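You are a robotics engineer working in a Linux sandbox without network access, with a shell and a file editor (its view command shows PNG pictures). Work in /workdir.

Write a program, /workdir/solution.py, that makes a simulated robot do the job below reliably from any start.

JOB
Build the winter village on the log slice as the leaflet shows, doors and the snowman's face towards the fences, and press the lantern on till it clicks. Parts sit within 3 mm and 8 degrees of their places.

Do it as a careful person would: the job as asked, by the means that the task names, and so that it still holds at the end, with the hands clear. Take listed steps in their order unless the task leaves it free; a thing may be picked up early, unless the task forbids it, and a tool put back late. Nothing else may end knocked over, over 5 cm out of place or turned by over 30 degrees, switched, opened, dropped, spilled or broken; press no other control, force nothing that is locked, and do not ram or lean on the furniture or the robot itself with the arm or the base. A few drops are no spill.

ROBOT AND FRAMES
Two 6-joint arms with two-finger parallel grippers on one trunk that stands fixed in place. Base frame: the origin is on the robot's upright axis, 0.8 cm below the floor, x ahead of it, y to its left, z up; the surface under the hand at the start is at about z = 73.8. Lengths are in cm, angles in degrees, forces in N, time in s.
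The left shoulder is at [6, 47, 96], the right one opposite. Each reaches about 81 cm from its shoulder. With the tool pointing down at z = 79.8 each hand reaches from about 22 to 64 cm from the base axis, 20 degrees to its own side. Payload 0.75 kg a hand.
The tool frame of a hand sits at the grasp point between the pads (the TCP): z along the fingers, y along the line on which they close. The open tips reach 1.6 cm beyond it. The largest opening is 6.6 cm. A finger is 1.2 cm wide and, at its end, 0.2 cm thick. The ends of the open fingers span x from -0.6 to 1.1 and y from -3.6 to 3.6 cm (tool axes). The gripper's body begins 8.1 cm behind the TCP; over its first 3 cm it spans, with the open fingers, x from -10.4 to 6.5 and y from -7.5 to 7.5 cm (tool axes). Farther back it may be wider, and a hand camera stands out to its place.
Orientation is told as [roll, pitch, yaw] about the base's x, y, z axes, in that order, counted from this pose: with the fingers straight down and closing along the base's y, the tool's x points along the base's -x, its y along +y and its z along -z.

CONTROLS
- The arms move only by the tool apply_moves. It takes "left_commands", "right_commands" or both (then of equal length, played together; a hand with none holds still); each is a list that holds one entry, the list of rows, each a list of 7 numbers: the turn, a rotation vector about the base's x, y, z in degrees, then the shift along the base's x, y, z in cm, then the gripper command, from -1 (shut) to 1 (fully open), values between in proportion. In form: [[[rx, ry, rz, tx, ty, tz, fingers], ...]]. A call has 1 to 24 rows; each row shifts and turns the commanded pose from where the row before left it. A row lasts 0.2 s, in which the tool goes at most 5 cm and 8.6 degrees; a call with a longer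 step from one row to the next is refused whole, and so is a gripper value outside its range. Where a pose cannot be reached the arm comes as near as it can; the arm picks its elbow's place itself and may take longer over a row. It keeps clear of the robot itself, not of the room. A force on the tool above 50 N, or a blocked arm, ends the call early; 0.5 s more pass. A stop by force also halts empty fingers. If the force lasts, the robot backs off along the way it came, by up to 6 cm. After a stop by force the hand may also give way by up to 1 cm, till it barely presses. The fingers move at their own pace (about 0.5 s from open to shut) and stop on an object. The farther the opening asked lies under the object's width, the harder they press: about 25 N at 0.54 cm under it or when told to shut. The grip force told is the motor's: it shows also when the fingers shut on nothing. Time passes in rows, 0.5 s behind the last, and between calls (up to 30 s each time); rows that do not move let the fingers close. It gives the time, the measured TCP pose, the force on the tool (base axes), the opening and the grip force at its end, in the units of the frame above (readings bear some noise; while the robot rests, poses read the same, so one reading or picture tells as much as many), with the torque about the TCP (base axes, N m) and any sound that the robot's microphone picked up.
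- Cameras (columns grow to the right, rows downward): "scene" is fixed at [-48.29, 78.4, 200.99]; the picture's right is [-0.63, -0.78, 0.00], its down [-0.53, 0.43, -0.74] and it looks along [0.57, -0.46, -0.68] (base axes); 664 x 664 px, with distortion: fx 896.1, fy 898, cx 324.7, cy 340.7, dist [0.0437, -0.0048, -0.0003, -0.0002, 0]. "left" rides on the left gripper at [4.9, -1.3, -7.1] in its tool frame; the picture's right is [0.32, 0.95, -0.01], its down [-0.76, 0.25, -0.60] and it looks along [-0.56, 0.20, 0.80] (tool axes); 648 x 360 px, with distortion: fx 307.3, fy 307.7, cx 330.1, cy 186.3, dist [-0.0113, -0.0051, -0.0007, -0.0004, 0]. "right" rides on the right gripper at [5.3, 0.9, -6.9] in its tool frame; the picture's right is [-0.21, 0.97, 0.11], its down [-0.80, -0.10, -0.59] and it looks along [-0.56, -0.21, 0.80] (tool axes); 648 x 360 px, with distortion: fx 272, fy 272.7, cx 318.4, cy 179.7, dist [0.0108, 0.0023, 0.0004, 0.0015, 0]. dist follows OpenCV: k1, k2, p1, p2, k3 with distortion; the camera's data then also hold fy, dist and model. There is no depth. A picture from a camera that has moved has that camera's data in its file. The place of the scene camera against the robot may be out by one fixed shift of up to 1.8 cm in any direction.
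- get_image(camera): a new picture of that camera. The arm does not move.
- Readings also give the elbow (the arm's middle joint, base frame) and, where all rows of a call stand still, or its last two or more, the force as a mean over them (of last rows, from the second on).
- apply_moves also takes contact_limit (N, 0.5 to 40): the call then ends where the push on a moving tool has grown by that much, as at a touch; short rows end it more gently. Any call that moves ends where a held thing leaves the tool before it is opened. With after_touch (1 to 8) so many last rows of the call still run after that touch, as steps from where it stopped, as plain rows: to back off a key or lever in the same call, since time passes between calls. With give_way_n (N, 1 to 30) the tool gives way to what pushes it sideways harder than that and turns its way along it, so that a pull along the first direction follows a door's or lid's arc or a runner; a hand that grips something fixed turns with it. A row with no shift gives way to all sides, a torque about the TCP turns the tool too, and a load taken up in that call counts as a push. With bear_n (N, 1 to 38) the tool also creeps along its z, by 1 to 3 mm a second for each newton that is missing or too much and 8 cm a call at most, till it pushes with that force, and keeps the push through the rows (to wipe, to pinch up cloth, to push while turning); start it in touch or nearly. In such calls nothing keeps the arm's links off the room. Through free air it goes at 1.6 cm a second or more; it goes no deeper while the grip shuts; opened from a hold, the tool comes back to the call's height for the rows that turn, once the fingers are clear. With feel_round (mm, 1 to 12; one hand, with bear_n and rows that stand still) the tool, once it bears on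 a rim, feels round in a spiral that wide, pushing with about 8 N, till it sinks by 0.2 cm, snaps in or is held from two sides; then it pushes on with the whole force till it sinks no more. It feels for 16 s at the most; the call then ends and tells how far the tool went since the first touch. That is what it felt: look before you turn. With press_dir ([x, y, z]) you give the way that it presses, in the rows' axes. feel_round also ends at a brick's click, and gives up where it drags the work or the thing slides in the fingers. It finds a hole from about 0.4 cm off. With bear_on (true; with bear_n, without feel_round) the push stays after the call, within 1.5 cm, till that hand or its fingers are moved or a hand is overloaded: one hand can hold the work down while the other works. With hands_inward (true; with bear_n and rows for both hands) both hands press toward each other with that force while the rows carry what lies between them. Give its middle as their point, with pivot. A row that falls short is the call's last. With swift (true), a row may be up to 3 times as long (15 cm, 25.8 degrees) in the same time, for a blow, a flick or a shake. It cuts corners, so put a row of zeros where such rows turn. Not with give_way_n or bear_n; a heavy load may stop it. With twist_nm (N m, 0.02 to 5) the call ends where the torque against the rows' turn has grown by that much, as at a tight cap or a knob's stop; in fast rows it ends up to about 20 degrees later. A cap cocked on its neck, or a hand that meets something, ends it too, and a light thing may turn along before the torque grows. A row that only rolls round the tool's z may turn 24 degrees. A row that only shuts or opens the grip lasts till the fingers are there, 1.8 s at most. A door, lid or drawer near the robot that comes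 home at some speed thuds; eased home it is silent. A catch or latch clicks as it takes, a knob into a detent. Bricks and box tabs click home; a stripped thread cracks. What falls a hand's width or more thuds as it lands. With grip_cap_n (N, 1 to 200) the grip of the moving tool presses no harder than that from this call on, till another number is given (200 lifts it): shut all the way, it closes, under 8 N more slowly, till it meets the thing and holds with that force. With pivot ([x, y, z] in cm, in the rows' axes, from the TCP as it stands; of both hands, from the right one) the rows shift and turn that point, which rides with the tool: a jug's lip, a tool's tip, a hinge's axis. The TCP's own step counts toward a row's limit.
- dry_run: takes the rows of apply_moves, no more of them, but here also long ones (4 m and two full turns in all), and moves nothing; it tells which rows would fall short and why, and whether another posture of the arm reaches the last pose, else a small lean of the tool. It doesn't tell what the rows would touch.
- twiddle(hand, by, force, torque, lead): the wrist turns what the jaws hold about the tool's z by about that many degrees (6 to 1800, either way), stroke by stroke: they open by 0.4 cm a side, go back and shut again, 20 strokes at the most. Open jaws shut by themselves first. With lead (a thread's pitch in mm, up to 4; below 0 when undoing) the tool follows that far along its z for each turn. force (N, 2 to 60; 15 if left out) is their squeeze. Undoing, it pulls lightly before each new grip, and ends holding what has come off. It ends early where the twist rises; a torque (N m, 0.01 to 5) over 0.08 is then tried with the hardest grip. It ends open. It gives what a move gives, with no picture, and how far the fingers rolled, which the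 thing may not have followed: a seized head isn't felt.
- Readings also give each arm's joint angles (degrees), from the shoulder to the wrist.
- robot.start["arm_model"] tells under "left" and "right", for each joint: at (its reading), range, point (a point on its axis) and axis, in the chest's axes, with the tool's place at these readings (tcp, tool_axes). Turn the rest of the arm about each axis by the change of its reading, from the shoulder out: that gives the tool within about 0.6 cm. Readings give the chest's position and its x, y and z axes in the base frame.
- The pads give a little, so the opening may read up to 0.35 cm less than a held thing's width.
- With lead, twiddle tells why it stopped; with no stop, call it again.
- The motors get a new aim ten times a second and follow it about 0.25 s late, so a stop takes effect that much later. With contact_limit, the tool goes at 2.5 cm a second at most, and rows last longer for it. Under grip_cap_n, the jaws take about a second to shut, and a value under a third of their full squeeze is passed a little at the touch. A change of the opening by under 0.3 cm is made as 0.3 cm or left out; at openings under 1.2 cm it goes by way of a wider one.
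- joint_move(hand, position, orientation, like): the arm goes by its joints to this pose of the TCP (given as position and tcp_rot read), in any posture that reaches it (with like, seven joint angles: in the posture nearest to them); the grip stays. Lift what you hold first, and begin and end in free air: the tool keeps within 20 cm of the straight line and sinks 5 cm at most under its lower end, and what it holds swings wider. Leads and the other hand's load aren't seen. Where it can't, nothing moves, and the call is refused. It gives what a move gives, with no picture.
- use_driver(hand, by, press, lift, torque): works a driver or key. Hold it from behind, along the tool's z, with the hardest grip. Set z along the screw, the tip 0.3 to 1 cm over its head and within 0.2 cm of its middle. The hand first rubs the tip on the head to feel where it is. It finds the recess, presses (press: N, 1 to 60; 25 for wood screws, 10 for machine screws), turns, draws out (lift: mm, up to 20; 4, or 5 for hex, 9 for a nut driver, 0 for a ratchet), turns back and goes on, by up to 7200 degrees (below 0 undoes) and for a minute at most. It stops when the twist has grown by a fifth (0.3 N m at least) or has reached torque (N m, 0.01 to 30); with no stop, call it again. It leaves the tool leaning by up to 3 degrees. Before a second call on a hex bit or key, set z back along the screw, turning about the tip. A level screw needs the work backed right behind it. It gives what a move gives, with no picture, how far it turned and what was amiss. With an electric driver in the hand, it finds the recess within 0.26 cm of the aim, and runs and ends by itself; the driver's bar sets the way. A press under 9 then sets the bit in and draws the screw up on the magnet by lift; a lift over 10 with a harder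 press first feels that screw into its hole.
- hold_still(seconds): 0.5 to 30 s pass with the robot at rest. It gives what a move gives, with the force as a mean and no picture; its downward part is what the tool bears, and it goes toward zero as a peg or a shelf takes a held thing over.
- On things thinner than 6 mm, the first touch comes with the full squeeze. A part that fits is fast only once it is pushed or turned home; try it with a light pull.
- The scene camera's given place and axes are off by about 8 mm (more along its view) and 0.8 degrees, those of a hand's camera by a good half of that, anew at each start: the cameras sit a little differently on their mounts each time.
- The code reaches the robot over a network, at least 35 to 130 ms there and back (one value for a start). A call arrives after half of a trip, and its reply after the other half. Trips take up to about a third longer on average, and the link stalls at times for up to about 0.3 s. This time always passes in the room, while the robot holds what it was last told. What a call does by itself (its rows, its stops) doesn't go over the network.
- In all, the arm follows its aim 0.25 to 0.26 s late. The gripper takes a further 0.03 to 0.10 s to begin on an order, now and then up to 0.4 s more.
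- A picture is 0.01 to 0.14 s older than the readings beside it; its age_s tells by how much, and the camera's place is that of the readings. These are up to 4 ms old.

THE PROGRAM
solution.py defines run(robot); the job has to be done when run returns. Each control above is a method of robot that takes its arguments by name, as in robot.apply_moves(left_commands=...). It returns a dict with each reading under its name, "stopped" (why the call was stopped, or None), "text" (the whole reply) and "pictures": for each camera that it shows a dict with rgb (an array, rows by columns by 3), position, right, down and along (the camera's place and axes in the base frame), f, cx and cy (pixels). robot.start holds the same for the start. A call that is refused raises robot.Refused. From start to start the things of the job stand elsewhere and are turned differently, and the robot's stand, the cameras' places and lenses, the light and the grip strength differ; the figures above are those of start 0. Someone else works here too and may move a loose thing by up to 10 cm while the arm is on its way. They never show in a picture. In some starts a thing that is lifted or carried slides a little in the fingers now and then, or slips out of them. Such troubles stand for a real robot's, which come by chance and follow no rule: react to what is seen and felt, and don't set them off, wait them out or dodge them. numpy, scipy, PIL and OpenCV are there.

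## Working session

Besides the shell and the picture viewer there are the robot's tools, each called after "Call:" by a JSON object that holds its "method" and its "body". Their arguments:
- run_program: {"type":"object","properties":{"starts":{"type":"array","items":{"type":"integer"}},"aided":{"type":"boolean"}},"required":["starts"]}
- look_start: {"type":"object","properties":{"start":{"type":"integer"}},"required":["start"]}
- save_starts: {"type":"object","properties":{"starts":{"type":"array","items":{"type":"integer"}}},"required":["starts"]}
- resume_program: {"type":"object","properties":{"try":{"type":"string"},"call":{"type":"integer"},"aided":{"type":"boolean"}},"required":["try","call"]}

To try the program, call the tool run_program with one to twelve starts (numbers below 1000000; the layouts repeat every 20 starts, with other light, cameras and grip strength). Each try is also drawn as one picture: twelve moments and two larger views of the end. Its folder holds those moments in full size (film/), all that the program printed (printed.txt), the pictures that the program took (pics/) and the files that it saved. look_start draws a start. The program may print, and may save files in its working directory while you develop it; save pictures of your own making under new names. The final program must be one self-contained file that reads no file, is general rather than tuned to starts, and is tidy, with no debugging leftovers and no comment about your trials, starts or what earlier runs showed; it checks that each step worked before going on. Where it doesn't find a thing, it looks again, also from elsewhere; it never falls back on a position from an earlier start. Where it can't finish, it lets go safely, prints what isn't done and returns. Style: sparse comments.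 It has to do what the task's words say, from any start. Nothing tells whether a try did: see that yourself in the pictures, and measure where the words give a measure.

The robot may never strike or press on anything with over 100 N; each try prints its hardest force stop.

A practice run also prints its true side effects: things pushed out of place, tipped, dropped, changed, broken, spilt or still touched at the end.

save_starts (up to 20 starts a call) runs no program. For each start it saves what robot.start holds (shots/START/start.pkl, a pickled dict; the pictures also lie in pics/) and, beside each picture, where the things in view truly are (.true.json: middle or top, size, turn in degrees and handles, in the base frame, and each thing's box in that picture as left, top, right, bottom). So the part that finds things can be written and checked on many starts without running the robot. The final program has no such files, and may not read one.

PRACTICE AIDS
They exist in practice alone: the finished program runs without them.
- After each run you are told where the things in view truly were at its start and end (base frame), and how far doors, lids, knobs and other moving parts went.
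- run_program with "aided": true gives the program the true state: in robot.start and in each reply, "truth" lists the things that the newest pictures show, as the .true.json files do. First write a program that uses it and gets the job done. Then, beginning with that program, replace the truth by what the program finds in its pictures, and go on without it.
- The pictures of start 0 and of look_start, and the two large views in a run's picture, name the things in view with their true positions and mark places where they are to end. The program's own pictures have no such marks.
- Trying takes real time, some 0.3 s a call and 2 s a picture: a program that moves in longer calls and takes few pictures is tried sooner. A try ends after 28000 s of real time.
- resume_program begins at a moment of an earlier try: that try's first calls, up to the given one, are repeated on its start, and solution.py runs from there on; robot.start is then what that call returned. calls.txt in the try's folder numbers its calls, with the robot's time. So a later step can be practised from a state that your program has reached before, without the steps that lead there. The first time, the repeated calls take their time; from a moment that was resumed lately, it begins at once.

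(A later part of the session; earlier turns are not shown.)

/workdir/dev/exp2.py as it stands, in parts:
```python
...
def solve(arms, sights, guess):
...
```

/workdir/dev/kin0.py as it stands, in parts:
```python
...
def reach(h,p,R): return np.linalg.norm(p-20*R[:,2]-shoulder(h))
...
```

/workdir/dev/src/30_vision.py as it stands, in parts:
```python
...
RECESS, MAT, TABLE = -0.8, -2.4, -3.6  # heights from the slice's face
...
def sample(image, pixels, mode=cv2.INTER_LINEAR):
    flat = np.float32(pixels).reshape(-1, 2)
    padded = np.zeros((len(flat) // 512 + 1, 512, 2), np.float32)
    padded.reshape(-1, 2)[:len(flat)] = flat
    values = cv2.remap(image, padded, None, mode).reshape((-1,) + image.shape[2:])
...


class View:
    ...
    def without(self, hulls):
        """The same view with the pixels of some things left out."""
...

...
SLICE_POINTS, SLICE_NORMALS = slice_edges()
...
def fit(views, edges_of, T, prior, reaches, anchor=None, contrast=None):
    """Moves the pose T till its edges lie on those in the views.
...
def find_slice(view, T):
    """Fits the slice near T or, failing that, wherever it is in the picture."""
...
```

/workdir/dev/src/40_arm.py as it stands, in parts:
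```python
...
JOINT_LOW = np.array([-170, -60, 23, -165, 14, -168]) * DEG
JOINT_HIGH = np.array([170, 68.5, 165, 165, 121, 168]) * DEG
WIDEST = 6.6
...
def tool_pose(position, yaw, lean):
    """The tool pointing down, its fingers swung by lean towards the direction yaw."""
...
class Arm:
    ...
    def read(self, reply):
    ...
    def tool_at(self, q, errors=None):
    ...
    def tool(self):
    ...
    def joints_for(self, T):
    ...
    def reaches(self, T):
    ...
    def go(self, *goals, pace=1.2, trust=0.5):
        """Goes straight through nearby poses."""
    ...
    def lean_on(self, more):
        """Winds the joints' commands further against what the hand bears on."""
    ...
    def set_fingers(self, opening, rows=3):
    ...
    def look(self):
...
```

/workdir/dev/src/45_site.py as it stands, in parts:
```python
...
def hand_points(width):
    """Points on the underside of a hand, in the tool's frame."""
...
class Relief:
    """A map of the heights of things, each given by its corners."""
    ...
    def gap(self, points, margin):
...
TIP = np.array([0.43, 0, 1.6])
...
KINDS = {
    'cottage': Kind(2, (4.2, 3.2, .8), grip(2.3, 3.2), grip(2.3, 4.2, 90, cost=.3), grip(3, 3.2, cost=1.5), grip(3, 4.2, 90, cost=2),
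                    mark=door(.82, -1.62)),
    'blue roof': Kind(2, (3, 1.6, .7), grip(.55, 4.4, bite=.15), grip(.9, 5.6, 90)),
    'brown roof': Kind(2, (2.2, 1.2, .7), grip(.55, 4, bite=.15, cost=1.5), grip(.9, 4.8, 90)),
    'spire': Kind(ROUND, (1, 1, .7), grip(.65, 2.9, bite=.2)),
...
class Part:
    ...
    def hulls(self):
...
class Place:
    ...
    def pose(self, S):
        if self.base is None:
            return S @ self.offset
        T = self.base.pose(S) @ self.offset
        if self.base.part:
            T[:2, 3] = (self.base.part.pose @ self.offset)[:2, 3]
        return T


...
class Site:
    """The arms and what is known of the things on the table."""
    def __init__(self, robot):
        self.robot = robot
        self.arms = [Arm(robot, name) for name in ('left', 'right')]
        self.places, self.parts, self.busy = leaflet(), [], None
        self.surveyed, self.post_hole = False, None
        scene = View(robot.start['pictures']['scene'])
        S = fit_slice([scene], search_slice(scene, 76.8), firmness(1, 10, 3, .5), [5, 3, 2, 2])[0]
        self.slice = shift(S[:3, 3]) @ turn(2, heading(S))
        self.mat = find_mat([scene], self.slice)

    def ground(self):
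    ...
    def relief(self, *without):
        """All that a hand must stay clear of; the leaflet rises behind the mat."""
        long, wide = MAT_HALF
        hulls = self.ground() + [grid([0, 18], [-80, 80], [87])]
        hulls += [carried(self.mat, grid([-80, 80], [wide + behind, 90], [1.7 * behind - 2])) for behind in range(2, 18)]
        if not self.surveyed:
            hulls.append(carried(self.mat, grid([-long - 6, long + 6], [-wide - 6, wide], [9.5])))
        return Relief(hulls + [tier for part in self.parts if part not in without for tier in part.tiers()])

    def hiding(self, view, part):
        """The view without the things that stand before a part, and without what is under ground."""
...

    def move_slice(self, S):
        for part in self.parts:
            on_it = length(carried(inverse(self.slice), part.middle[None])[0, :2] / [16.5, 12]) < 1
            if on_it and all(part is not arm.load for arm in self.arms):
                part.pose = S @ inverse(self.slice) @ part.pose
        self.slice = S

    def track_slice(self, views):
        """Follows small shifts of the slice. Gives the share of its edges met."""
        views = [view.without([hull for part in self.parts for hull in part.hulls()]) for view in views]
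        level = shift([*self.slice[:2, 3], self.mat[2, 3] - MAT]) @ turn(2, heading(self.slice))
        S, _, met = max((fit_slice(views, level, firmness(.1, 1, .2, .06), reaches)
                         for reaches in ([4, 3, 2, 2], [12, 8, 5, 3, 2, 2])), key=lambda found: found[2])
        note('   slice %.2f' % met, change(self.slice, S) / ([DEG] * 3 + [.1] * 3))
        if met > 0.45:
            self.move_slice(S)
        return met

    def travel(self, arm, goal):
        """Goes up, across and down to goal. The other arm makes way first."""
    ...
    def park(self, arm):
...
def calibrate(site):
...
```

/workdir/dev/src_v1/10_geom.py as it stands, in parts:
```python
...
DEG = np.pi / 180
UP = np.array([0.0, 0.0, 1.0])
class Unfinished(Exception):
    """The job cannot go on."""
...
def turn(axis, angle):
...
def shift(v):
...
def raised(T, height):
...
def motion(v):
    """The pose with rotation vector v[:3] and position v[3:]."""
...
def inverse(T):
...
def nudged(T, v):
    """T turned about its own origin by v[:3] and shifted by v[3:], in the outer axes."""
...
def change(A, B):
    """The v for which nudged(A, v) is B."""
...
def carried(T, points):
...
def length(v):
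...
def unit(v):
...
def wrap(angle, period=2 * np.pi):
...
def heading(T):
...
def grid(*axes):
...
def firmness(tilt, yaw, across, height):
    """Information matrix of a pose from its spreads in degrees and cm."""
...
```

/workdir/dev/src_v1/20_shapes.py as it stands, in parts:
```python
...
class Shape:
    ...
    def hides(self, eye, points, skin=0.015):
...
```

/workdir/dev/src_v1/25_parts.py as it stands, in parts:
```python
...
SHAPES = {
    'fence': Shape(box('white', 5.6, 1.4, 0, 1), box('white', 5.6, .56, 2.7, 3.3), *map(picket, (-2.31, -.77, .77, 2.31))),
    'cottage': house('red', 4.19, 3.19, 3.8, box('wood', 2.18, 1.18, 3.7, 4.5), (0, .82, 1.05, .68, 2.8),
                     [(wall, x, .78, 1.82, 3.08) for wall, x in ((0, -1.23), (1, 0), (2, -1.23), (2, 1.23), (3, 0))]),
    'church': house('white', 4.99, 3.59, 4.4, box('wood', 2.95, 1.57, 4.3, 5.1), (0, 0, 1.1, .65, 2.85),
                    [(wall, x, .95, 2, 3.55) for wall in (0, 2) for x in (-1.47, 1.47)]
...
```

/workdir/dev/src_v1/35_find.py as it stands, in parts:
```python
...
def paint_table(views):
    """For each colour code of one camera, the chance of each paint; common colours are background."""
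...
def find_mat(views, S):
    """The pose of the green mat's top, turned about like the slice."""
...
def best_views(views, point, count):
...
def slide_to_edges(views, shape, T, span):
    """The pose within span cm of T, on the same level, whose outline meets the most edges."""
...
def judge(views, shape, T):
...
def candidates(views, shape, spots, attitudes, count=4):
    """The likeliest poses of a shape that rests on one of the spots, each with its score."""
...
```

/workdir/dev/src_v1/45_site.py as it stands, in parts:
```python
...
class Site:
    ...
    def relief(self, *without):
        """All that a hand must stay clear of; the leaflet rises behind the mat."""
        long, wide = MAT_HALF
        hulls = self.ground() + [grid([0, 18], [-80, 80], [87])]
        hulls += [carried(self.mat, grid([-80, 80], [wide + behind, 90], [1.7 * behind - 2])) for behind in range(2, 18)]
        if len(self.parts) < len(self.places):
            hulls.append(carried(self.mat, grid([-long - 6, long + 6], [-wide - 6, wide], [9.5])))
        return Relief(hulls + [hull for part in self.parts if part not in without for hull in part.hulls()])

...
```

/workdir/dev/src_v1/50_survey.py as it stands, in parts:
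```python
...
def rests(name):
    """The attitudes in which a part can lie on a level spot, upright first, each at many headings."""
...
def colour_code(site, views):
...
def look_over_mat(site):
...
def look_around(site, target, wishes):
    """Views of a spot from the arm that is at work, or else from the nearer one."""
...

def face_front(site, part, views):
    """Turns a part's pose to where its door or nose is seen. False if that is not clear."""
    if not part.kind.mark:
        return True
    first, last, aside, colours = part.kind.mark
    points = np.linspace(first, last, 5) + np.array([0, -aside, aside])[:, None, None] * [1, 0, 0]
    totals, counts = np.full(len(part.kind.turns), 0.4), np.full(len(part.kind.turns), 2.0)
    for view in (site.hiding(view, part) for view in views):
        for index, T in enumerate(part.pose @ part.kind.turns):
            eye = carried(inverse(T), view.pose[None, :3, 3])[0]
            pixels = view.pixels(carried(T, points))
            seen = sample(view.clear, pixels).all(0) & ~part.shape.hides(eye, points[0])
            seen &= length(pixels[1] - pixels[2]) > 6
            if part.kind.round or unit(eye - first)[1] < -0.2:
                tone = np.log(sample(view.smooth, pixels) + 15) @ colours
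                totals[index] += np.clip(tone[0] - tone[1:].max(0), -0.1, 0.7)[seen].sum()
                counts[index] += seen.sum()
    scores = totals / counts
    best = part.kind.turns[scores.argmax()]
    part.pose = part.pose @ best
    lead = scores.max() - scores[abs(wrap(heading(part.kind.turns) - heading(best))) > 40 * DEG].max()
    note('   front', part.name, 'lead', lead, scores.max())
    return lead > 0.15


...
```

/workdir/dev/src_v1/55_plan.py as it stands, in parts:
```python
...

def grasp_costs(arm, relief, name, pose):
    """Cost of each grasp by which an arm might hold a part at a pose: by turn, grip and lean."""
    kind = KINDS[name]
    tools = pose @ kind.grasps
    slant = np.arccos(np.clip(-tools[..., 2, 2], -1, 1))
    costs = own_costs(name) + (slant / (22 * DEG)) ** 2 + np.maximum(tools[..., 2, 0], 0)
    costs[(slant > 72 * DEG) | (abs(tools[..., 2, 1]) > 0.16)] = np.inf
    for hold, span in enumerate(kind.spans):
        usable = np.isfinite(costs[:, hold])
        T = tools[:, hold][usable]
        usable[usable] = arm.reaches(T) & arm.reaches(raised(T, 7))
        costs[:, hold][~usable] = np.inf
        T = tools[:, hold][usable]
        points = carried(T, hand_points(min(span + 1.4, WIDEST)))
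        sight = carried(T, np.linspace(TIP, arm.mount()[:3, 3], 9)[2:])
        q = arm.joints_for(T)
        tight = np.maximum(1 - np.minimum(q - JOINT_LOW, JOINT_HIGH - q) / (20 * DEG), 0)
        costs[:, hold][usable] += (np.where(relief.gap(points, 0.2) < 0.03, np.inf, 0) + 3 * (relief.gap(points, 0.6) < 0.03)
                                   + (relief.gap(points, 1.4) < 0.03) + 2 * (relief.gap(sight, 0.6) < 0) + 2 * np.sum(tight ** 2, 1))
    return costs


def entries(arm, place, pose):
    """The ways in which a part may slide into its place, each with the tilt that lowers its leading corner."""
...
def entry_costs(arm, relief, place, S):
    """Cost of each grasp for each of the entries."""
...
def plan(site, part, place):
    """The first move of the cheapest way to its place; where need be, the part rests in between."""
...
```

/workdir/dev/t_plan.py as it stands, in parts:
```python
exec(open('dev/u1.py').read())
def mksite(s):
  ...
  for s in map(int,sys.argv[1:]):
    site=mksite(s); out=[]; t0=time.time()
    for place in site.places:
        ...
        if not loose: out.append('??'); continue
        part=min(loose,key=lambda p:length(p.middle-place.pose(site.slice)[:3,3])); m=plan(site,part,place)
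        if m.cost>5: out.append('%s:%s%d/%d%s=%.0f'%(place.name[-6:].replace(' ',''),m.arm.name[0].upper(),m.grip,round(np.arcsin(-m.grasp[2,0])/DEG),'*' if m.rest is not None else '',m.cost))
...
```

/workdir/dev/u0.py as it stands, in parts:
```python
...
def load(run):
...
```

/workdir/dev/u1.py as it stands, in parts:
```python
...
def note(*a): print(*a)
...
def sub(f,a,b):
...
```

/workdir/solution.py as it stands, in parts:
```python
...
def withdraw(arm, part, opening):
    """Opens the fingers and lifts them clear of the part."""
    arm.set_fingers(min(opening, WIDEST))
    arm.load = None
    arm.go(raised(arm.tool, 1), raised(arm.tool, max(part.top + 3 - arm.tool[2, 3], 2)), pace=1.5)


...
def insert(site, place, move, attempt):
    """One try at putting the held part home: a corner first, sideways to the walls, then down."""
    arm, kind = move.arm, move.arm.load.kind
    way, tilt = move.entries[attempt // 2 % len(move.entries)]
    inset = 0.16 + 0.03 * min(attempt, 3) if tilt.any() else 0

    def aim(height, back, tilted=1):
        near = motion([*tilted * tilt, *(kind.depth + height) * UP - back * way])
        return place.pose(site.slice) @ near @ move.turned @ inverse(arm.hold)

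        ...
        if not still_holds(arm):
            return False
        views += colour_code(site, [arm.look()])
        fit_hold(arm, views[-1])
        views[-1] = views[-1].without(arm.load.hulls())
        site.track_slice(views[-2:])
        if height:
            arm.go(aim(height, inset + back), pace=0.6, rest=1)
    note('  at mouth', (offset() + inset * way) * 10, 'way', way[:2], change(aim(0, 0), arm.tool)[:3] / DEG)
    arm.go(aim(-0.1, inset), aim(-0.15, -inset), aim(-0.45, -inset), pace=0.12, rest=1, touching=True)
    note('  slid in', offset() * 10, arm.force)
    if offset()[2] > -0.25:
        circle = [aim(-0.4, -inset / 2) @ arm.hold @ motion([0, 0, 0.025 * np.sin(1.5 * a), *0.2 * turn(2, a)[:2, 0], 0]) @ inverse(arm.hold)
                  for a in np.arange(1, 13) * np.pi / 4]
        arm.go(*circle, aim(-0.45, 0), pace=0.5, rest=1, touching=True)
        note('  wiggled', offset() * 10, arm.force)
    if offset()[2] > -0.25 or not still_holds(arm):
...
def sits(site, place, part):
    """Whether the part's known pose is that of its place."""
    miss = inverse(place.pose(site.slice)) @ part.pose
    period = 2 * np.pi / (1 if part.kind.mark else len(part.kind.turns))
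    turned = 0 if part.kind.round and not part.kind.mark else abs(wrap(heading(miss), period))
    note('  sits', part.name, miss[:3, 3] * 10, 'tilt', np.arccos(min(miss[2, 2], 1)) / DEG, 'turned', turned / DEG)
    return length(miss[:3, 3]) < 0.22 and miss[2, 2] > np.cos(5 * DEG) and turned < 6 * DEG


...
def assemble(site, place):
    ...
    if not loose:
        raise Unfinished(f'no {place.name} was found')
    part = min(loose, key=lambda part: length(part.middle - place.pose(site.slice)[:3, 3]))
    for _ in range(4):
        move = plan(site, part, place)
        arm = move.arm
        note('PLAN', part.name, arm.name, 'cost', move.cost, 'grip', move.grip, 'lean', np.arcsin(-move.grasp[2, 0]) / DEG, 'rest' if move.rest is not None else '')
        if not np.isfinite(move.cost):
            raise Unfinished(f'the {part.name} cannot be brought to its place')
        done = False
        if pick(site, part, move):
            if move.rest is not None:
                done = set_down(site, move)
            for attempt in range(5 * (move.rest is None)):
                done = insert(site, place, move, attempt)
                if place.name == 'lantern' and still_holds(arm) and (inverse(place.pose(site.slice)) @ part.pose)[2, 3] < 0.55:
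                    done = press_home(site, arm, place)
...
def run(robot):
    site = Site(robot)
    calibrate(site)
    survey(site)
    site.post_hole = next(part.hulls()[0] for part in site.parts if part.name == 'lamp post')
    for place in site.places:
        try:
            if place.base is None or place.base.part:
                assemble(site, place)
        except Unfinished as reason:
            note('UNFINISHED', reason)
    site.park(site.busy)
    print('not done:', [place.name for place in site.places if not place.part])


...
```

View /workdir/tmp/a.jpg

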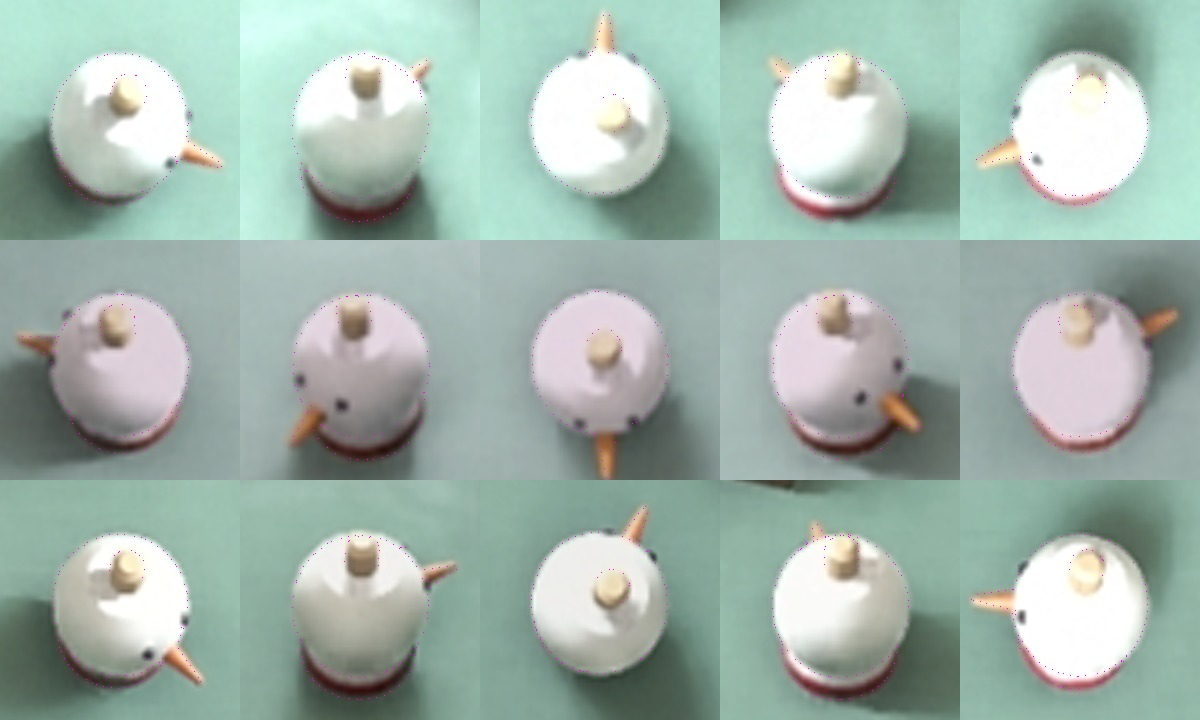

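```bash
cd /workdir && python3 - <<'EOF'
s=open('dev/src/50_survey.py').read()
head=s[:s.index('def face_front')]
open('dev/src/50_survey.py','w').write(head+'''def sight_slice(site):
    """Finds the slice anew, wherever it has got to."""
    views = look_around(site, site.slice[:3, 3], [(26, 45, 10), (28, 0, 0), (24, -40, 20)])
    S, _, met = max((find_slice(view, site.slice) for view in views), key=lambda found: found[2], default=(None, None, 0))
    if met > 0.35:
        site.move_slice(shift([*S[:2, 3], site.slice[2, 3]]) @ turn(2, heading(S)))
    if not site.track_slice(views):
        raise Unfinished('the log slice is lost from sight')


def face_front(site, part, views):
    """Turns a part's pose to where its door or nose is seen. False if that is not clear."""
    if not part.kind.mark:
        return True
    first, last, aside, colours = part.kind.mark
    points = np.linspace(first, last, 5) + np.array([0, -aside, aside])[:, None, None] * [1, 0, 0]
    turns = turn(2, np.arange(0, 360, 3) * DEG) if part.kind.round else part.kind.turns
    totals, counts = np.full(len(turns), 0.4), np.full(len(turns), 2.0)
    for view in (site.hiding(view, part) for view in views):
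        eye = carried(inverse(part.pose), view.pose[None, :3, 3])[0]
        pixels = view.pixels(carried(part.pose @ turns[:, None], points))
        marks = carried(turns, points[0]).reshape(-1, 3)
        seen = sample(view.clear, pixels).all(1) & (length(pixels[:, 1] - pixels[:, 2]) > 6)
        seen &= ~part.shape.hides(eye, marks + 0.4 * unit(eye - marks)).reshape(seen.shape)
        seen &= part.kind.round | (unit(eye @ turns[:, :3, :3] - first)[:, 1:2] < -0.2)
        tone = np.log(sample(view.smooth, pixels) + 15) @ colours
        totals += np.sum(np.clip(tone[:, 0] - tone[:, 1:].max(1), -0.1, 0.7) * seen, 1)
        counts += seen.sum(1)
    scores = totals / counts
    best = turns[scores.argmax()]
    away = wrap(heading(turns) - heading(best))
    near = abs(away) < 40 * DEG
    lead = scores.max() - scores[~near].max()
    note('   front', part.name, 'lead', lead, scores.max(), heading(best) / DEG)
    if lead > 0.15 or scores.max() > scores[0] + 0.1:
        part.pose = part.pose @ best @ turn(2, np.average(away, weights=near * np.maximum(scores - scores.max() / 2, 1e-9)))
    return lead > 0.15


def likeliest(site, name, views, spots, lying):
    """The best pose of a part on one of the spots, and its score against a sure one."""
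    others = [hull for part in site.parts for hull in part.hulls()]
    views = [view.without(others) for view in views] if lying else views
    spots = spots[Relief(others).height(spots, 0.6) == 0]
    spots[:, 2] = Relief(site.ground()).height(spots)
    found = []
    for attitudes in rests(name)[:None if lying else 1]:
        found += candidates(views, SHAPES[name], spots, attitudes)
    if name == 'lamp post':
        found += candidates(views, SHAPES[name], spots + RECESS * UP, rests(name)[0])
    found = [(score, T) for score, T in found if not any(map(Part(name, T).overlaps, site.parts))]
    score, T = max(found, key=lambda candidate: candidate[0], default=(0, None))
    return T, score / KINDS[name].sure


def sureness(part, views, T, met):
    """How sure a fit is, by its colours or by its edges; 1 is sure."""
    return max(judge(views, part.shape, T) / part.kind.sure, (met - 0.25) / 0.3)


def refit(site, part, views):
    """Fits a part that may be tilted, sunk in or propped up. Gives how sure that is."""
    views = [site.hiding(view, part) for view in views]
    scatter = np.random.default_rng(0).normal(size=(20, 6)) * [.2, .2, .2, .4, .4, .4]
    starts = nudged(part.pose @ shift(part.shape.middle), scatter) @ shift(-part.shape.middle)
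    level = fit(views, part.shape.edges, part.pose, firmness(.3, 10, .3, .1), [3, 2, 2])
    free = max((fit(views, part.shape.edges, start, firmness(10, 10, .4, .4), [8, 5, 3, 2, 2])
                for start in [part.pose, *starts]), key=lambda found: found[2])
    part.pose, _, met = free if free[2] > level[2] + 0.07 else level
    note('   refit', level[2], free[2], change(level[0], free[0]) / ([DEG] * 3 + [.1] * 3), judge(views, part.shape, part.pose) / part.kind.sure)
    return sureness(part, views, part.pose, met)


ALL_ROUND = [(17, -110, 5), (17, -40, 20), (20, 0, -15), (17, 40, 20), (17, 115, 5)]


def search_near(site, part, span):
    """Looks closely round where a part is thought to be, and gives it the pose found. False if there is none."""
    middle = np.r_[part.middle[:2], min(part.middle[2], site.slice[2, 3] + 4)]
    views = look_around(site, middle, [(distance + span / 2, yaw, lean) for distance, yaw, lean in ALL_ROUND])
    if not views:
        return False
    steps = np.arange(-span, span, 0.7)
    T, score = likeliest(site, part.name, views, middle + grid(steps, steps, [0]), True)
    note('  search', part.name, span, score, T is not None and (T[:3, 3], T[2, 2]))
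    guesses = [Part(part.name, pose) for pose in (T, part.pose) if pose is not None]
    scores = [refit(site, guess, views) for guess in guesses]
    if max(scores) < 0.45:
        return False
    part.pose = guesses[np.argmax(scores)].pose
    clear = face_front(site, part, views)
    if span > 4 and not (clear and max(scores) > 1 and length(part.middle - middle) < 8 and part.pose[2, 2] > 0.99):
        return search_near(site, part, 4)
    return max(scores) > 0.7


def search_mat(site, part, views):
    """Finds a part anywhere on or beside the mat."""
    spots = carried(site.mat, grid(np.arange(-48, 48, .7), np.arange(-24, 20, .7), [0]))
    for lying in (False, True, True):
        T, score = likeliest(site, part.name, views, spots, lying)
        note('  found', part.name, score, T is not None and T[:3, 3])
        if T is None:
            continue
        part.pose = T
        spots = spots[length(spots[:, :2] - part.middle[:2]) > 3]
        if score > 1 and not lying and face_front(site, part, best_views(views, part.middle, 12)) or search_near(site, part, 4):
            return True
    return False


def survey(site):
    views = look_over_mat(site)
    site.mat = find_mat(views[::2], site.slice)
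    colour_code(site, views)
    for arm in site.arms:
        arm.tables[None] = paint_table([view for view in views if view.arm is arm])
    for name in sorted((place.name for place in site.places), key=list(KINDS).index):
        part = Part(name, None)
        if not (search_mat(site, part, views) or search_mat(site, part, look_over_mat(site))):
            raise Unfinished(f'the {name} cannot be found')
        site.parts.append(part)
        if name == 'lamp post':
            site.post_hole = part.hulls()[0]


def track(site, part, views, prior, spans=(0.4,)):
    """Fits a part near its known pose. False if it is not there."""
    views = [site.hiding(view, part) for view in views]
    if not views:
        return False
    starts = [part.pose] + [slide_to_edges(views, part.shape, part.pose, span) for span in spans]
    if part.kind.round:
        starts = [shift((start - part.pose)[:3, 3]) @ part.pose for start in starts]
    fits = [fit(views, part.shape.edges, start, prior, [5, 3, 2, 2]) for start in starts]
    T, _, met = max(fits, key=lambda found: found[2] + 0.04 * (found is fits[0]))
    score = sureness(part, views, T, met)
    note('   track', part.name, 'met %.2f judge %.2f' % (met, judge(views, part.shape, T) / part.kind.sure), change(part.pose, T) / ([DEG] * 3 + [.1] * 3))
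    if score > 0.75:
        part.pose = T
    return score > 0.75


def find_again(site, part):
    """Looks for a part that is not where it was, in ever wider circles."""
    site.parts.remove(part)
    if not (search_near(site, part, 16) or search_mat(site, part, look_over_mat(site))):
        raise Unfinished(f'the {part.name} cannot be found')
    site.parts.append(part)
''')
EOF
cat > dev/src/60_handle.py <<'EOF'


# ---------------------------------------------------------------- handling

def withdraw(arm, part, opening):
    """Opens the fingers and lifts them clear of the part."""
    arm.set_fingers(opening)
    arm.load = None
    arm.go(raised(arm.tool, 1), raised(arm.tool, max(part.top + 3 - arm.tool[2, 3], 2)), pace=1.5, trust=1)


def still_holds(arm):
    if arm.reply['stopped']:
        arm.set_fingers(0)
    arm.load.pose = arm.tool @ arm.hold
    return arm.width > 0.2


def fit_hold(site, arm, margin=0.06):
    """Looks how the held part sits in the fingers; it may have slid or swung between them. Gives the view."""
    part, (whole,) = arm.load, colour_code(site, [arm.look()])
    part.pose = arm.tool @ arm.hold
    view, axes = site.hiding(whole, part), np.kron(np.eye(2), arm.tool[:3, :3])
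    firm, loose = (axes / np.square(np.multiply(spread, [DEG] * 3 + [1] * 3)) @ axes.T
                   for spread in ([.8, 1, 1, .04, .04, .03], [1.5, 8, 1.5, .25, .05, .25]))
    T, _, met = fit([view], part.shape.edges, part.pose, firm, [4, 3, 2], arm.tool @ arm.first_hold)
    slid, _, slid_met = max((fit([view], part.shape.edges, raised(T, height), loose, [8, 6, 4, 3, 2])
                             for height in (0, .4, .8, -.35, -.7, -1.05)), key=lambda found: found[2])
    note('   hold met %.2f slid %.2f w %.2f' % (met, slid_met, arm.width), change(arm.first_hold, inverse(arm.tool) @ T) / ([DEG] * 3 + [.1] * 3), change(inverse(arm.tool) @ T, inverse(arm.tool) @ slid) / ([DEG] * 3 + [.1] * 3))
    if slid_met > max(met + margin, 0.45):
        note('  SLID')
        T, arm.first_hold = slid, inverse(arm.tool) @ slid
    part.pose, arm.hold = T, inverse(arm.tool) @ T
    return whole.without(part.hulls())


def pick(site, part, move):
    """Takes a part up. False if it is not there or the fingers miss it."""
    arm, kind, grasp = move.arm, part.kind, move.grasp
    opening = arm.opening = min(kind.spans[move.grip] + 1.6, WIDEST)
    site.travel(arm, raised(part.pose @ grasp, max(part.top + 3 - (part.pose @ grasp)[2, 3], 5)))
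    for height, spans in ((2, (0.4, 1.5)), (0.05, (0.4,)), (None, ())):
        if not track(site, part, colour_code(site, [arm.look()]), firmness(.3, 3, .15, .04), spans) and height:
            withdraw(arm, part, opening)
            return False
        if height:
            arm.go(raised(part.pose @ grasp, height + 1), raised(part.pose @ grasp, height))
    miss = change(arm.tool, part.pose @ grasp)[3:]
    if length(miss) > 0.2:
        arm.go(part.pose @ grasp)
    hold = inverse(arm.tool) @ part.pose
    arm.set_fingers(0, 4)
    note('  gripped', arm.width, 'miss', miss * 10, change(arm.tool, part.pose @ grasp)[3:] * 10)
    if abs(arm.width + 0.1 - kind.widths[move.grip]) > 0.4:
        withdraw(arm, part, opening)
        return False
    # the pads centre the part and square it up
    off = change(np.eye(4), shift(-TIP) @ hold @ grasp @ shift(TIP)) * [0, 1, kind.round, 1, 0, 1]
    arm.load, arm.hold = part, shift(TIP) @ motion(off) @ shift(-TIP) @ inverse(grasp)
    arm.first_hold = arm.hold
    if arm.go(raised(arm.tool, 1.2), pace=0.6, trust=1):
        arm.go(raised(arm.tool, 2.5))
    if still_holds(arm):
        fit_hold(site, arm, 0.02)
    return still_holds(arm)


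def set_down(site, arm, pose):
    """Rests the held part at a pose."""
    site.travel(arm, raised(pose, 3) @ inverse(arm.hold))
    for height in (0.6, -0.1):
        if not still_holds(arm):
            return
        fit_hold(site, arm)
        arm.go(raised(pose, height) @ inverse(arm.hold), pace=0.4, trust=0.5 * (height > 0))


class Entry:
    """One try at putting the held part home: a corner first, sideways to the walls, then down."""

    def __init__(self, site, place, move, attempt):
        self.site, self.place, self.move, self.arm = site, place, move, move.arm
        self.depth = KINDS[place.name].depth
        self.way, self.tilt = move.entries[attempt // 2 % len(move.entries)]
        if self.tilt.any():
            self.start = -(0.17 + 0.025 * min(attempt, 4)) * self.way
        else:
            self.start = 0.06 * min(attempt // 2, 3) * turn(2, 2.4 * attempt)[:3, 0]

    def aim(self, height, aside, tilted=1):
        """The tool's pose that has the part at a height over the mouth of its place."""
        near = motion([*tilted * self.tilt, *aside[:2], self.depth + height])
        return self.place.pose(self.site.slice) @ near @ self.move.turned @ inverse(self.arm.hold)

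    @property
    def offset(self):
        return (inverse(self.place.pose(self.site.slice)) @ self.arm.tool @ self.arm.hold)[:3, 3] - self.depth * UP

    def approach(self):
        site, arm, base = self.site, self.arm, self.place.base
        if length(self.offset) > 3:
            site.travel(arm, self.aim(4, self.start - 0.6 * self.way))
        else:
            arm.go(raised(arm.tool, 1), self.aim(2.8, self.start - 0.5 * self.way), pace=0.8, trust=1)
        views = []
        for height, back in ((1.4, 0.25), (0.45, 0.04), (None, 0)):
            if not still_holds(arm):
                return False
            views.append(fit_hold(site, arm))
            site.track_slice(views[-2:])
            if base:
                track(site, base.part, views, firmness(.3, .5, .05, .03), ())
            if height:
                arm.go(self.aim(height, self.start - back * self.way), pace=0.6)
        miss = self.offset - self.start
        if length(miss[:2]) > 0.13 or miss[2] > 0.65:
            arm.go(self.aim(0.3, self.start), pace=0.3)
        note('  at mouth', miss * 10, (self.offset - self.start) * 10, 'way', self.way[:2], change(self.aim(0, self.start), arm.tool)[:3] / DEG)
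        return True

    def slide_in(self):
        arm, start = self.arm, self.start
        if not self.tilt.any():
            for height in (-0.15, -0.5):
                arm.go(self.aim(height, start), pace=0.15, trust=0)
                note('  pecked', self.offset * 10, arm.force)
            return
        arm.go(self.aim(-0.15, start), self.aim(-0.2, -start), self.aim(-0.45, -start), pace=0.12, trust=0)
        note('  slid in', self.offset * 10, arm.force)
        if self.offset[2] > -0.3 and np.min(self.offset[:2] * np.sign(self.way[:2])) < 0.12:
            arm.go(raised(arm.tool, 0.02), self.aim(self.offset[2] - 0.05, -2 * start), self.aim(-0.5, -1.5 * start), pace=0.12, trust=0)
            note('  pushed', self.offset * 10, arm.force)
        if self.offset[2] > -0.3 and length(self.offset[:2]) < 0.2:
            self.wiggle(-0.5, 1)

    def wiggle(self, height, tilted):
        arm, middle = self.arm, self.aim(height, self.offset / 2, tilted)
        circle = [motion([0, 0, 0.025 * np.sin(1.5 * a), *0.15 * turn(2, a)[:2, 0], 0]) for a in np.arange(1, 9) * np.pi / 4]
        arm.go(*middle @ arm.hold @ circle @ inverse(arm.hold), middle, pace=0.5, trust=0)
        note('  wiggled', self.offset * 10, arm.force)

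    def run(self):
        """True if the part is down in its place."""
        arm = self.arm
        if not self.approach():
            return False
        self.slide_in()
        if self.offset[2] > -0.22 or not still_holds(arm):
            return False
        arm.go(self.aim(-self.depth - 0.2, self.offset / 2, 0), pace=0.35, trust=0)
        note('  down', (self.offset + self.depth * UP) * 10, arm.force)
        if 0.12 - self.depth < self.offset[2] < -0.22:
            self.wiggle(-self.depth - 0.35, 0)
        if not still_holds(arm):
            return False
        fit_hold(self.site, arm)
        return self.offset[2] < 0.25 - self.depth


def carry(site, part, place, move):
    """Makes one move of a plan. False if it is not known where the part then is."""
    arm, origin = move.arm, part.pose
    if pick(site, part, move):
        if move.rest is not None:
            set_down(site, arm, move.rest @ move.turned)
        else:
            for attempt in range(10):
                if Entry(site, place, move, attempt).run() or not still_holds(arm):
                    break
            else:
                set_down(site, arm, origin)
            note(' RESULT', part.name, 'attempt', attempt)
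    if not arm.load:
        return False
    held = still_holds(arm)
    if not held:
        note(' DROPPED')
    withdraw(arm, part, part.kind.spans[move.grip] + 1.2)
    return held


def fingertip_poses(site, points, width, *without):
    """The arm and the poses, as upright as can be, that bring the fingertips to each of the points."""
    relief, found = site.relief(*without), []
    for arm in site.arms:
        angles = grid(np.arange(0, 360, 10) * DEG, np.arange(-50, 51, 5) * DEG)
        poses = tool_pose(np.array(points)[:, None], *angles.T) @ shift(-TIP)
        free = arm.reaches(poses) & arm.reaches(raised(poses, 7)) & (relief.gap(carried(raised(poses, 0.8), hand_points(width)), 1) > 0)
        costs = np.where(free.all(0), (angles[:, 1] / (15 * DEG)) ** 2 + tightness(arm, poses).max(0), np.inf)
        found.append((costs.min(), arm, poses[:, costs.argmin()]))
    cost, arm, poses = min(found, key=lambda option: option[0])
    if not np.isfinite(cost):
        raise Unfinished('no hand gets at the spot')
    return arm, poses


def press_home(site, lantern):
    """Presses on the lantern's cap with the fingertips, harder step by step. True if it clicks."""
    arm, (touch,) = fingertip_poses(site, carried(lantern.pose, 2.05 * UP[None]), 3, lantern)
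    touch = inverse(shift(lantern.middle)) @ touch
    arm.opening = 3
    site.travel(arm, shift(lantern.middle + 3.5 * UP) @ touch)
    for height in (1.8, 0.8):
        if not track(site, lantern, colour_code(site, [arm.look()]), firmness(.3, 1, .1, .04)):
            return False
        arm.go(shift(lantern.middle + height * UP) @ touch, pace=0.6)
    arm.set_fingers(0.8)
    arm.go(shift(lantern.middle - 0.15 * UP) @ touch, pace=0.2, trust=0)
    goal = shift(lantern.middle) @ touch @ shift(TIP)
    for _ in range(13):
        tip = arm.tool @ shift(TIP)
        rates = change(tip, arm.tool_at(arm.q + 1e-4 * np.eye(6)) @ shift(TIP)).T * 1e4
        miss = change(tip, goal)
        note('  press', -miss[3:] * 10, arm.force, arm.width)
        if arm.clicked or arm.reply['stopped'] or length(miss[3:]) > 0.8:
            break
        arm.lean_on(0.6 * np.linalg.solve(rates, miss * [1, 1, 1, 1, 1, 0]) - 0.35 * rates[5] / (rates[5] @ rates[5]))
    arm.go(raised(arm.tool, 0.1), trust=0)
    withdraw(arm, lantern, 3.6)
    return arm.clicked


def draw_near(site):
    """Drags the slice a little by the fingertips in a bore, if that brings its places within reach. False if not."""
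    way = best_drag(site)
    if way is None:
        return False
    arm, (start, end) = fingertip_poses(site, way, 0)
    arm.opening = 0
    site.travel(arm, raised(start, 4))
    for height in (1.5, 0):
        arm.go(raised(start, height), pace=0.6, trust=0.5 * (height > 0))
    arm.go(end, pace=0.4, trust=0)
    note('  dragged', way, change(end, arm.tool)[3:] * 10)
    arm.go(shift(0.4 * unit(way[0] - way[1])) @ arm.tool, raised(arm.tool, 4), trust=1)
    sight_slice(site)
    note('  slice moved', change(site.home, site.slice) / ([DEG] * 3 + [1] * 3))
    return True


# ---------------------------------------------------------------- the job

def sits(site, place, part):
    """Whether the part's known pose is that of its place."""
    miss = inverse(place.pose(site.slice)) @ part.pose
    offset = carried(miss, part.shape.middle[None])[0] - part.shape.middle
    turned = abs(wrap(heading(miss), 2 * np.pi / (1 if part.kind.mark else len(part.kind.turns))))
    note('  sits', part.name, offset * 10, 'tilt', np.arccos(min(miss[2, 2], 1)) / DEG, 'turned', turned / DEG)
    return (length(offset[:2]) < 0.28 and -0.35 < offset[2] < 0.22 and miss[2, 2] > np.cos(6 * DEG)
            and (turned < 5 * DEG or part.kind.round and not part.kind.mark))


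def check(site, part):
    """Looks where a part is that should be standing at its known pose."""
    views = look_around(site, part.middle, [(17, -35, 15), (17, 45, 15)])
    if site.bears(part) and not site.track_slice(views):
        sight_slice(site)
    if not track(site, part, views, firmness(2, 5, .15, .15)):
        find_again(site, part)
    elif part.kind.round:
        face_front(site, part, views)


def check_below(site, place):
    """Checks the parts under a place, and builds again what no longer sits."""
    if place.base:
        check(site, place.base.part)
        if not sits(site, place.base, place.base.part):
            place.base.part = None
            check_below(site, place.base)
            assemble(site, place.base)


def assemble(site, place):
    for _ in range(8):
        loose = [part for part in site.loose() if part.name == place.name]
        part, move = min(((part, plan(site, part, place)) for part in loose), key=lambda option: option[1].cost)
        note('PLAN', part.name, move.arm.name, 'cost', move.cost, 'grip', move.grip, 'lean', np.arcsin(-move.grasp[2, 0]) / DEG, 'rest' if move.rest is not None else '')
        if not np.isfinite(move.cost):
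            if draw_near(site):
                continue
            raise Unfinished(f'the {part.name} cannot be brought to its place')
        (check if carry(site, part, place, move) else find_again)(site, part)
        if sits(site, place, part) and place.name == 'lantern':
            for _ in range(3):
                if not any(arm.clicked for arm in site.arms) and sits(site, place, part):
                    press_home(site, part)
                    check(site, part)
        if sits(site, place, part):
            place.part = part
            return
        if site.bears(part) or move.rest is None:
            check_below(site, place)
    raise Unfinished(f'the {place.name} does not go into its place')


def run(robot):
    site = Site(robot)
    calibrate(site)
    survey(site)
    site.home = site.slice
    draw_near(site)
    for place in site.places:
        try:
            if place.base is None or place.base.part:
                assemble(site, place)
        except Unfinished as reason:
            note('UNFINISHED', reason)
            if len(site.parts) < 17:
                site.parts.append(Part(place.name, shift([90, 0, 70])))
    site.park(site.busy)
    print('not done:', [place.name for place in site.places if not place.part], [arm.clicked for arm in site.arms])
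EOF
cat > tmp/ed.py <<'EOF'
exec(open('dev/u1.py').read())
sub('45',"        if not self.surveyed:\n","        if len(self.parts) < len(self.places):\n")
sub('45',"self.surveyed, self.post_hole = False, None","self.home = self.post_hole = None")
sub('45','''    def move_slice(self, S):
        for part in self.parts:
            on_it = length(carried(inverse(self.slice), part.middle[None])[0, :2] / [16.5, 12]) < 1
            if on_it and all(part is not arm.load for arm in self.arms):
''','''    def loose(self):
        return [part for part in self.parts if all(part is not place.part for place in self.places)]

    def bears(self, part):
        """Whether a part is over the slice."""
        return length(carried(inverse(self.slice), part.middle[None])[0, :2] / [16.5, 12]) < 1

    def move_slice(self, S):
        for part in self.parts:
            if self.bears(part) and all(part is not arm.load for arm in self.arms):
''')
sub('45','''        """Follows small shifts of the slice. Gives the share of its edges met."""
''','''        """Follows small shifts of the slice. False if the views do not show it."""
        if not views:
            return False
''')
sub('45',"            self.move_slice(S)\n        return met\n","            self.move_slice(S)\n        return met > 0.45\n")
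sub('55','''def grasp_costs(arm''','''def tightness(arm, T):
    """Cost of joints near their limits."""
    q = arm.joints_for(T)
    return 2 * np.sum(np.maximum(1 - np.minimum(q - JOINT_LOW, JOINT_HIGH - q) / (20 * DEG), 0) ** 2, -1)


def grasp_costs(arm''')
sub('55','''        q = arm.joints_for(T)
        tight = np.maximum(1 - np.minimum(q - JOINT_LOW, JOINT_HIGH - q) / (20 * DEG), 0)
''','')
sub('55',"2 * np.sum(tight ** 2, 1))","tightness(arm, T))")
sub('55',"    costs[(slant > 72 * DEG) | (abs(tools[..., 2, 1]) > 0.16)] = np.inf\n","    costs += 30 * np.maximum(abs(tools[..., 2, 1]) - 0.14, 0)\n    costs[(slant > 72 * DEG) | (abs(tools[..., 2, 1]) > 0.5)] = np.inf\n")
open('dev/src/55_plan.py','a').write('''

def hardship(site, S):
    """How much too hard the empty places would be to get at, were the slice at S."""
    trial, total = copy.copy(site), 0
    trial.slice, trial.parts, trial.places = S, [], []
    for place in site.places:
        if not place.part:
            relief = trial.relief()
            total += np.clip(min(entry_costs(arm, relief, place, S).min() for arm in site.arms), 4, 24) - 4
        trial.parts.append(Part(place.name, place.pose(S)))
    return total


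def best_drag(site):
    """Where to start and end a drag of the slice that is worth while, or None. The slice stays near its home."""
    now = hardship(site, site.slice)
    if now < 4:
        return None
    beside = Relief([hull for part in site.loose() if not site.bears(part) for hull in part.hulls()])
    best = (now - 3, None)
    bores = [place for place in site.places if place.name in ('snowman body', 'lamp post') and not place.part]
    for place, angle in itertools.product(bores, np.arange(120, 241, 30) * DEG):
        bore = place.pose(site.slice)[:3, 3] + 0.15 * UP
        step = (site.home[:3, 3] + 4.2 * turn(2, angle)[:3, 0] - site.slice[:3, 3]) * [1, 1, 0]
        lever = bore - site.slice[:3, 3]
        spin = np.cross(lever, step)[2] / 9.5 ** 2
        S = nudged(site.slice, [0, 0, spin, *step])
        if abs(wrap(heading(S) - heading(site.home))) < 20 * DEG and not beside.height(carried(S, SLICE_POINTS), 1.4).any():
            pull = place.pose(S)[:3, 3] + 0.15 * UP - bore
            slack = KINDS[place.name].joint[0] / 2 - 0.6
            best = min(best, (hardship(site, S), [bore, bore + pull + slack * unit(pull)]), key=lambda option: option[0])
    note('  hardship', now, best)
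    return best[1]
''')
sub('45','''        T = self.base.pose(S) @ self.offset
        if self.base.part:
            T[:2, 3] = (self.base.part.pose @ self.offset)[:2, 3]
        return T
''','''        return self.base.pose(S) @ self.offset

    def seat(self, S):
        """Like pose, but right over the part below as it stands."""
        T = self.pose(S)
        if self.base:
            T[:2, 3] = (self.base.part.pose @ self.offset)[:2, 3]
        return T
''')
sub('45','''        if self.base is None:
            return S @ self.offset
        return self.base.pose(S) @ self.offset
''','''        return (self.base.pose(S) if self.base else S) @ self.offset
''')
sub('60',"return self.place.pose(self.site.slice) @ near","return self.place.seat(self.site.slice) @ near")
sub('60',"inverse(self.place.pose(self.site.slice))","inverse(self.place.seat(self.site.slice))")
sub('60',"inverse(place.pose(site.slice)) @ part.pose","inverse(place.seat(site.slice)) @ part.pose")
EOF
python3 tmp/ed.py
python3 - <<'EOF'
s=open('/workdir/dev/t_plan.py').read()
s=s.replace("out=[]; t0=time.time()","out=[]; t0=time.time(); site.home=site.slice; print('   hard',round(hardship(site,site.slice),1),end=' '); w=best_drag(site)\n    if w is not None: a,P=fingertip_poses(site,w,0); print(a.name,P[0,:3,2])")
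s=s.replace("part=min(loose,key=lambda p:length(p.middle-place.pose(site.slice)[:3,3])); m=plan(site,part,place)","part,m=min(((p,plan(site,p,place)) for p in loose),key=lambda o:o[1].cost)")
open('/workdir/dev/t_plan.py','w').write(s)
EOF
(python3 dev/t_plan.py $(seq 0 9) > tmp/p1.txt 2>&1 &  python3 dev/t_plan.py $(seq 10 19) > tmp/p2.txt 2>&1; wait); cat tmp/p1.txt; tail -n +2 tmp/p2.txt
```

```text
cottage [0, 89, 89, 145, 145]; blue roof [0, 135, 88]; brown roof [0, 132, 88]; spire [0, 107]; tower [0, 89]; church [0, 89, 89, 145, 145]; snowman body [0, 77]; snowman head [0, 82, 82, 82, 82, 82, 82, 121, 121, 55]; fence [0, 96, 89, 130]; spruce [0, 85]; fir [0, 106]; lamp post [0, 95]; lantern [0, 86, 135]; hat [0, 180, 103]; 
   hard 0.0 0 6s ottage:R1/20*=8
   hard 2.1 1 5s eroof:L0/-20=8 spire:R0/15*=9 fir:R0/-25=8
   hard 0.0 2 5s spire:R0/0*=9 nbody:R0/-30=7 nhead:R0/25=6 fir:R0/-30=8
   hard 0.0 3 6s ottage:R1/20*=8 spire:R0/25*=12
   hard 2.5 4 4s church:L1/35=8 tower:L1/-25=6 eroof:L0/-5=inf spire:L0/30=6 antern:L0/30=6 fir:R0/-30=6
   hard 1.9 5 5s church:L0/35=8 tower:R0/0*=9 eroof:L0/-25*=18 nbody:R0/-30=8 nhead:R0/30=6 fir:R0/-30=7
   hard 0.0 6 4s tower:R1/30=7 eroof:L0/-30=7 spruce:L0/35=8
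   hard 1.8 7 6s fence:R0/-30=7 ottage:R0/35*=15 church:L0/5*=8 nroof:R0/20=6 eroof:L0/-20=5 nbody:R0/0*=7 nhead:L0/35=9 hat:R0/35=6 fir:R0/-40=13
   hard 0.0 8 7s fence:R1/15=7 church:L0/15*=7 tower:L0/10*=7 eroof:L0/10*=7 spire:L0/35=8 fir:L0/0*=10
   hard 0.0 9 6s ottage:R2/45*=19 nroof:R1/20*=12 nbody:R0/5*=7 hat:R0/40=8 fir:R0/-25*=22
   hard 1.3 10 7s ottage:R1/20*=10 tower:R0/0*=6 fir:R1/30=13
   hard 0.0 11 6s
   hard 0.0 12 6s church:L0/5*=7 tower:R0/15*=7
   hard 0.0 13 5s fence:L0/25=8 ottage:R1/15*=9 tower:R1/25=5 eroof:L0/-20=5 fir:R0/-25=5 spruce:L0/0*=11
   hard 29.4   hardship 29.42444806750119 (np.float64(3.572917436587068), [array([53.17,  8.02, 75.85]), array([47.65,  7.53, 75.85])])
left [ 0.17 -0.03 -0.98]
14 12s ottage:R1/25=5 church:L0/-5*=20 tower:R0/5*=19 nroof:R0/10*=12 eroof:L0/-5=inf spire:L0/30=6 nbody:R0/-30=6 nhead:R0/25=5 antern:L0/30=6 fir:R1/35=15 spruce:L0/30=6
   hard 0.0 15 6s church:L0/15*=14 tower:R1/-30=8 eroof:L0/0*=12 spire:L0/25=6 spruce:L0/-40=11
   hard 0.6 16 6s ottage:R1/20*=11 nroof:R0/20=6 nbody:R0/0*=9 nhead:R0/30=8 fir:R0/-35=10
   hard 0.0 17 7s ottage:R0/-20*=9 tower:R0/0*=6 nroof:R0/30=7 nbody:R0/0*=6 nhead:L0/-20=6 hat:L0/35=7 fir:R0/10*=9
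   hard 1.4 18 6s ottage:R1/15*=10 fir:R1/35=15
   hard 1.0 19 6s ottage:R1/15*=8 church:L0/10*=11 tower:L1/-20=6 eroof:L0/-5=inf antern:L0/30=5
```

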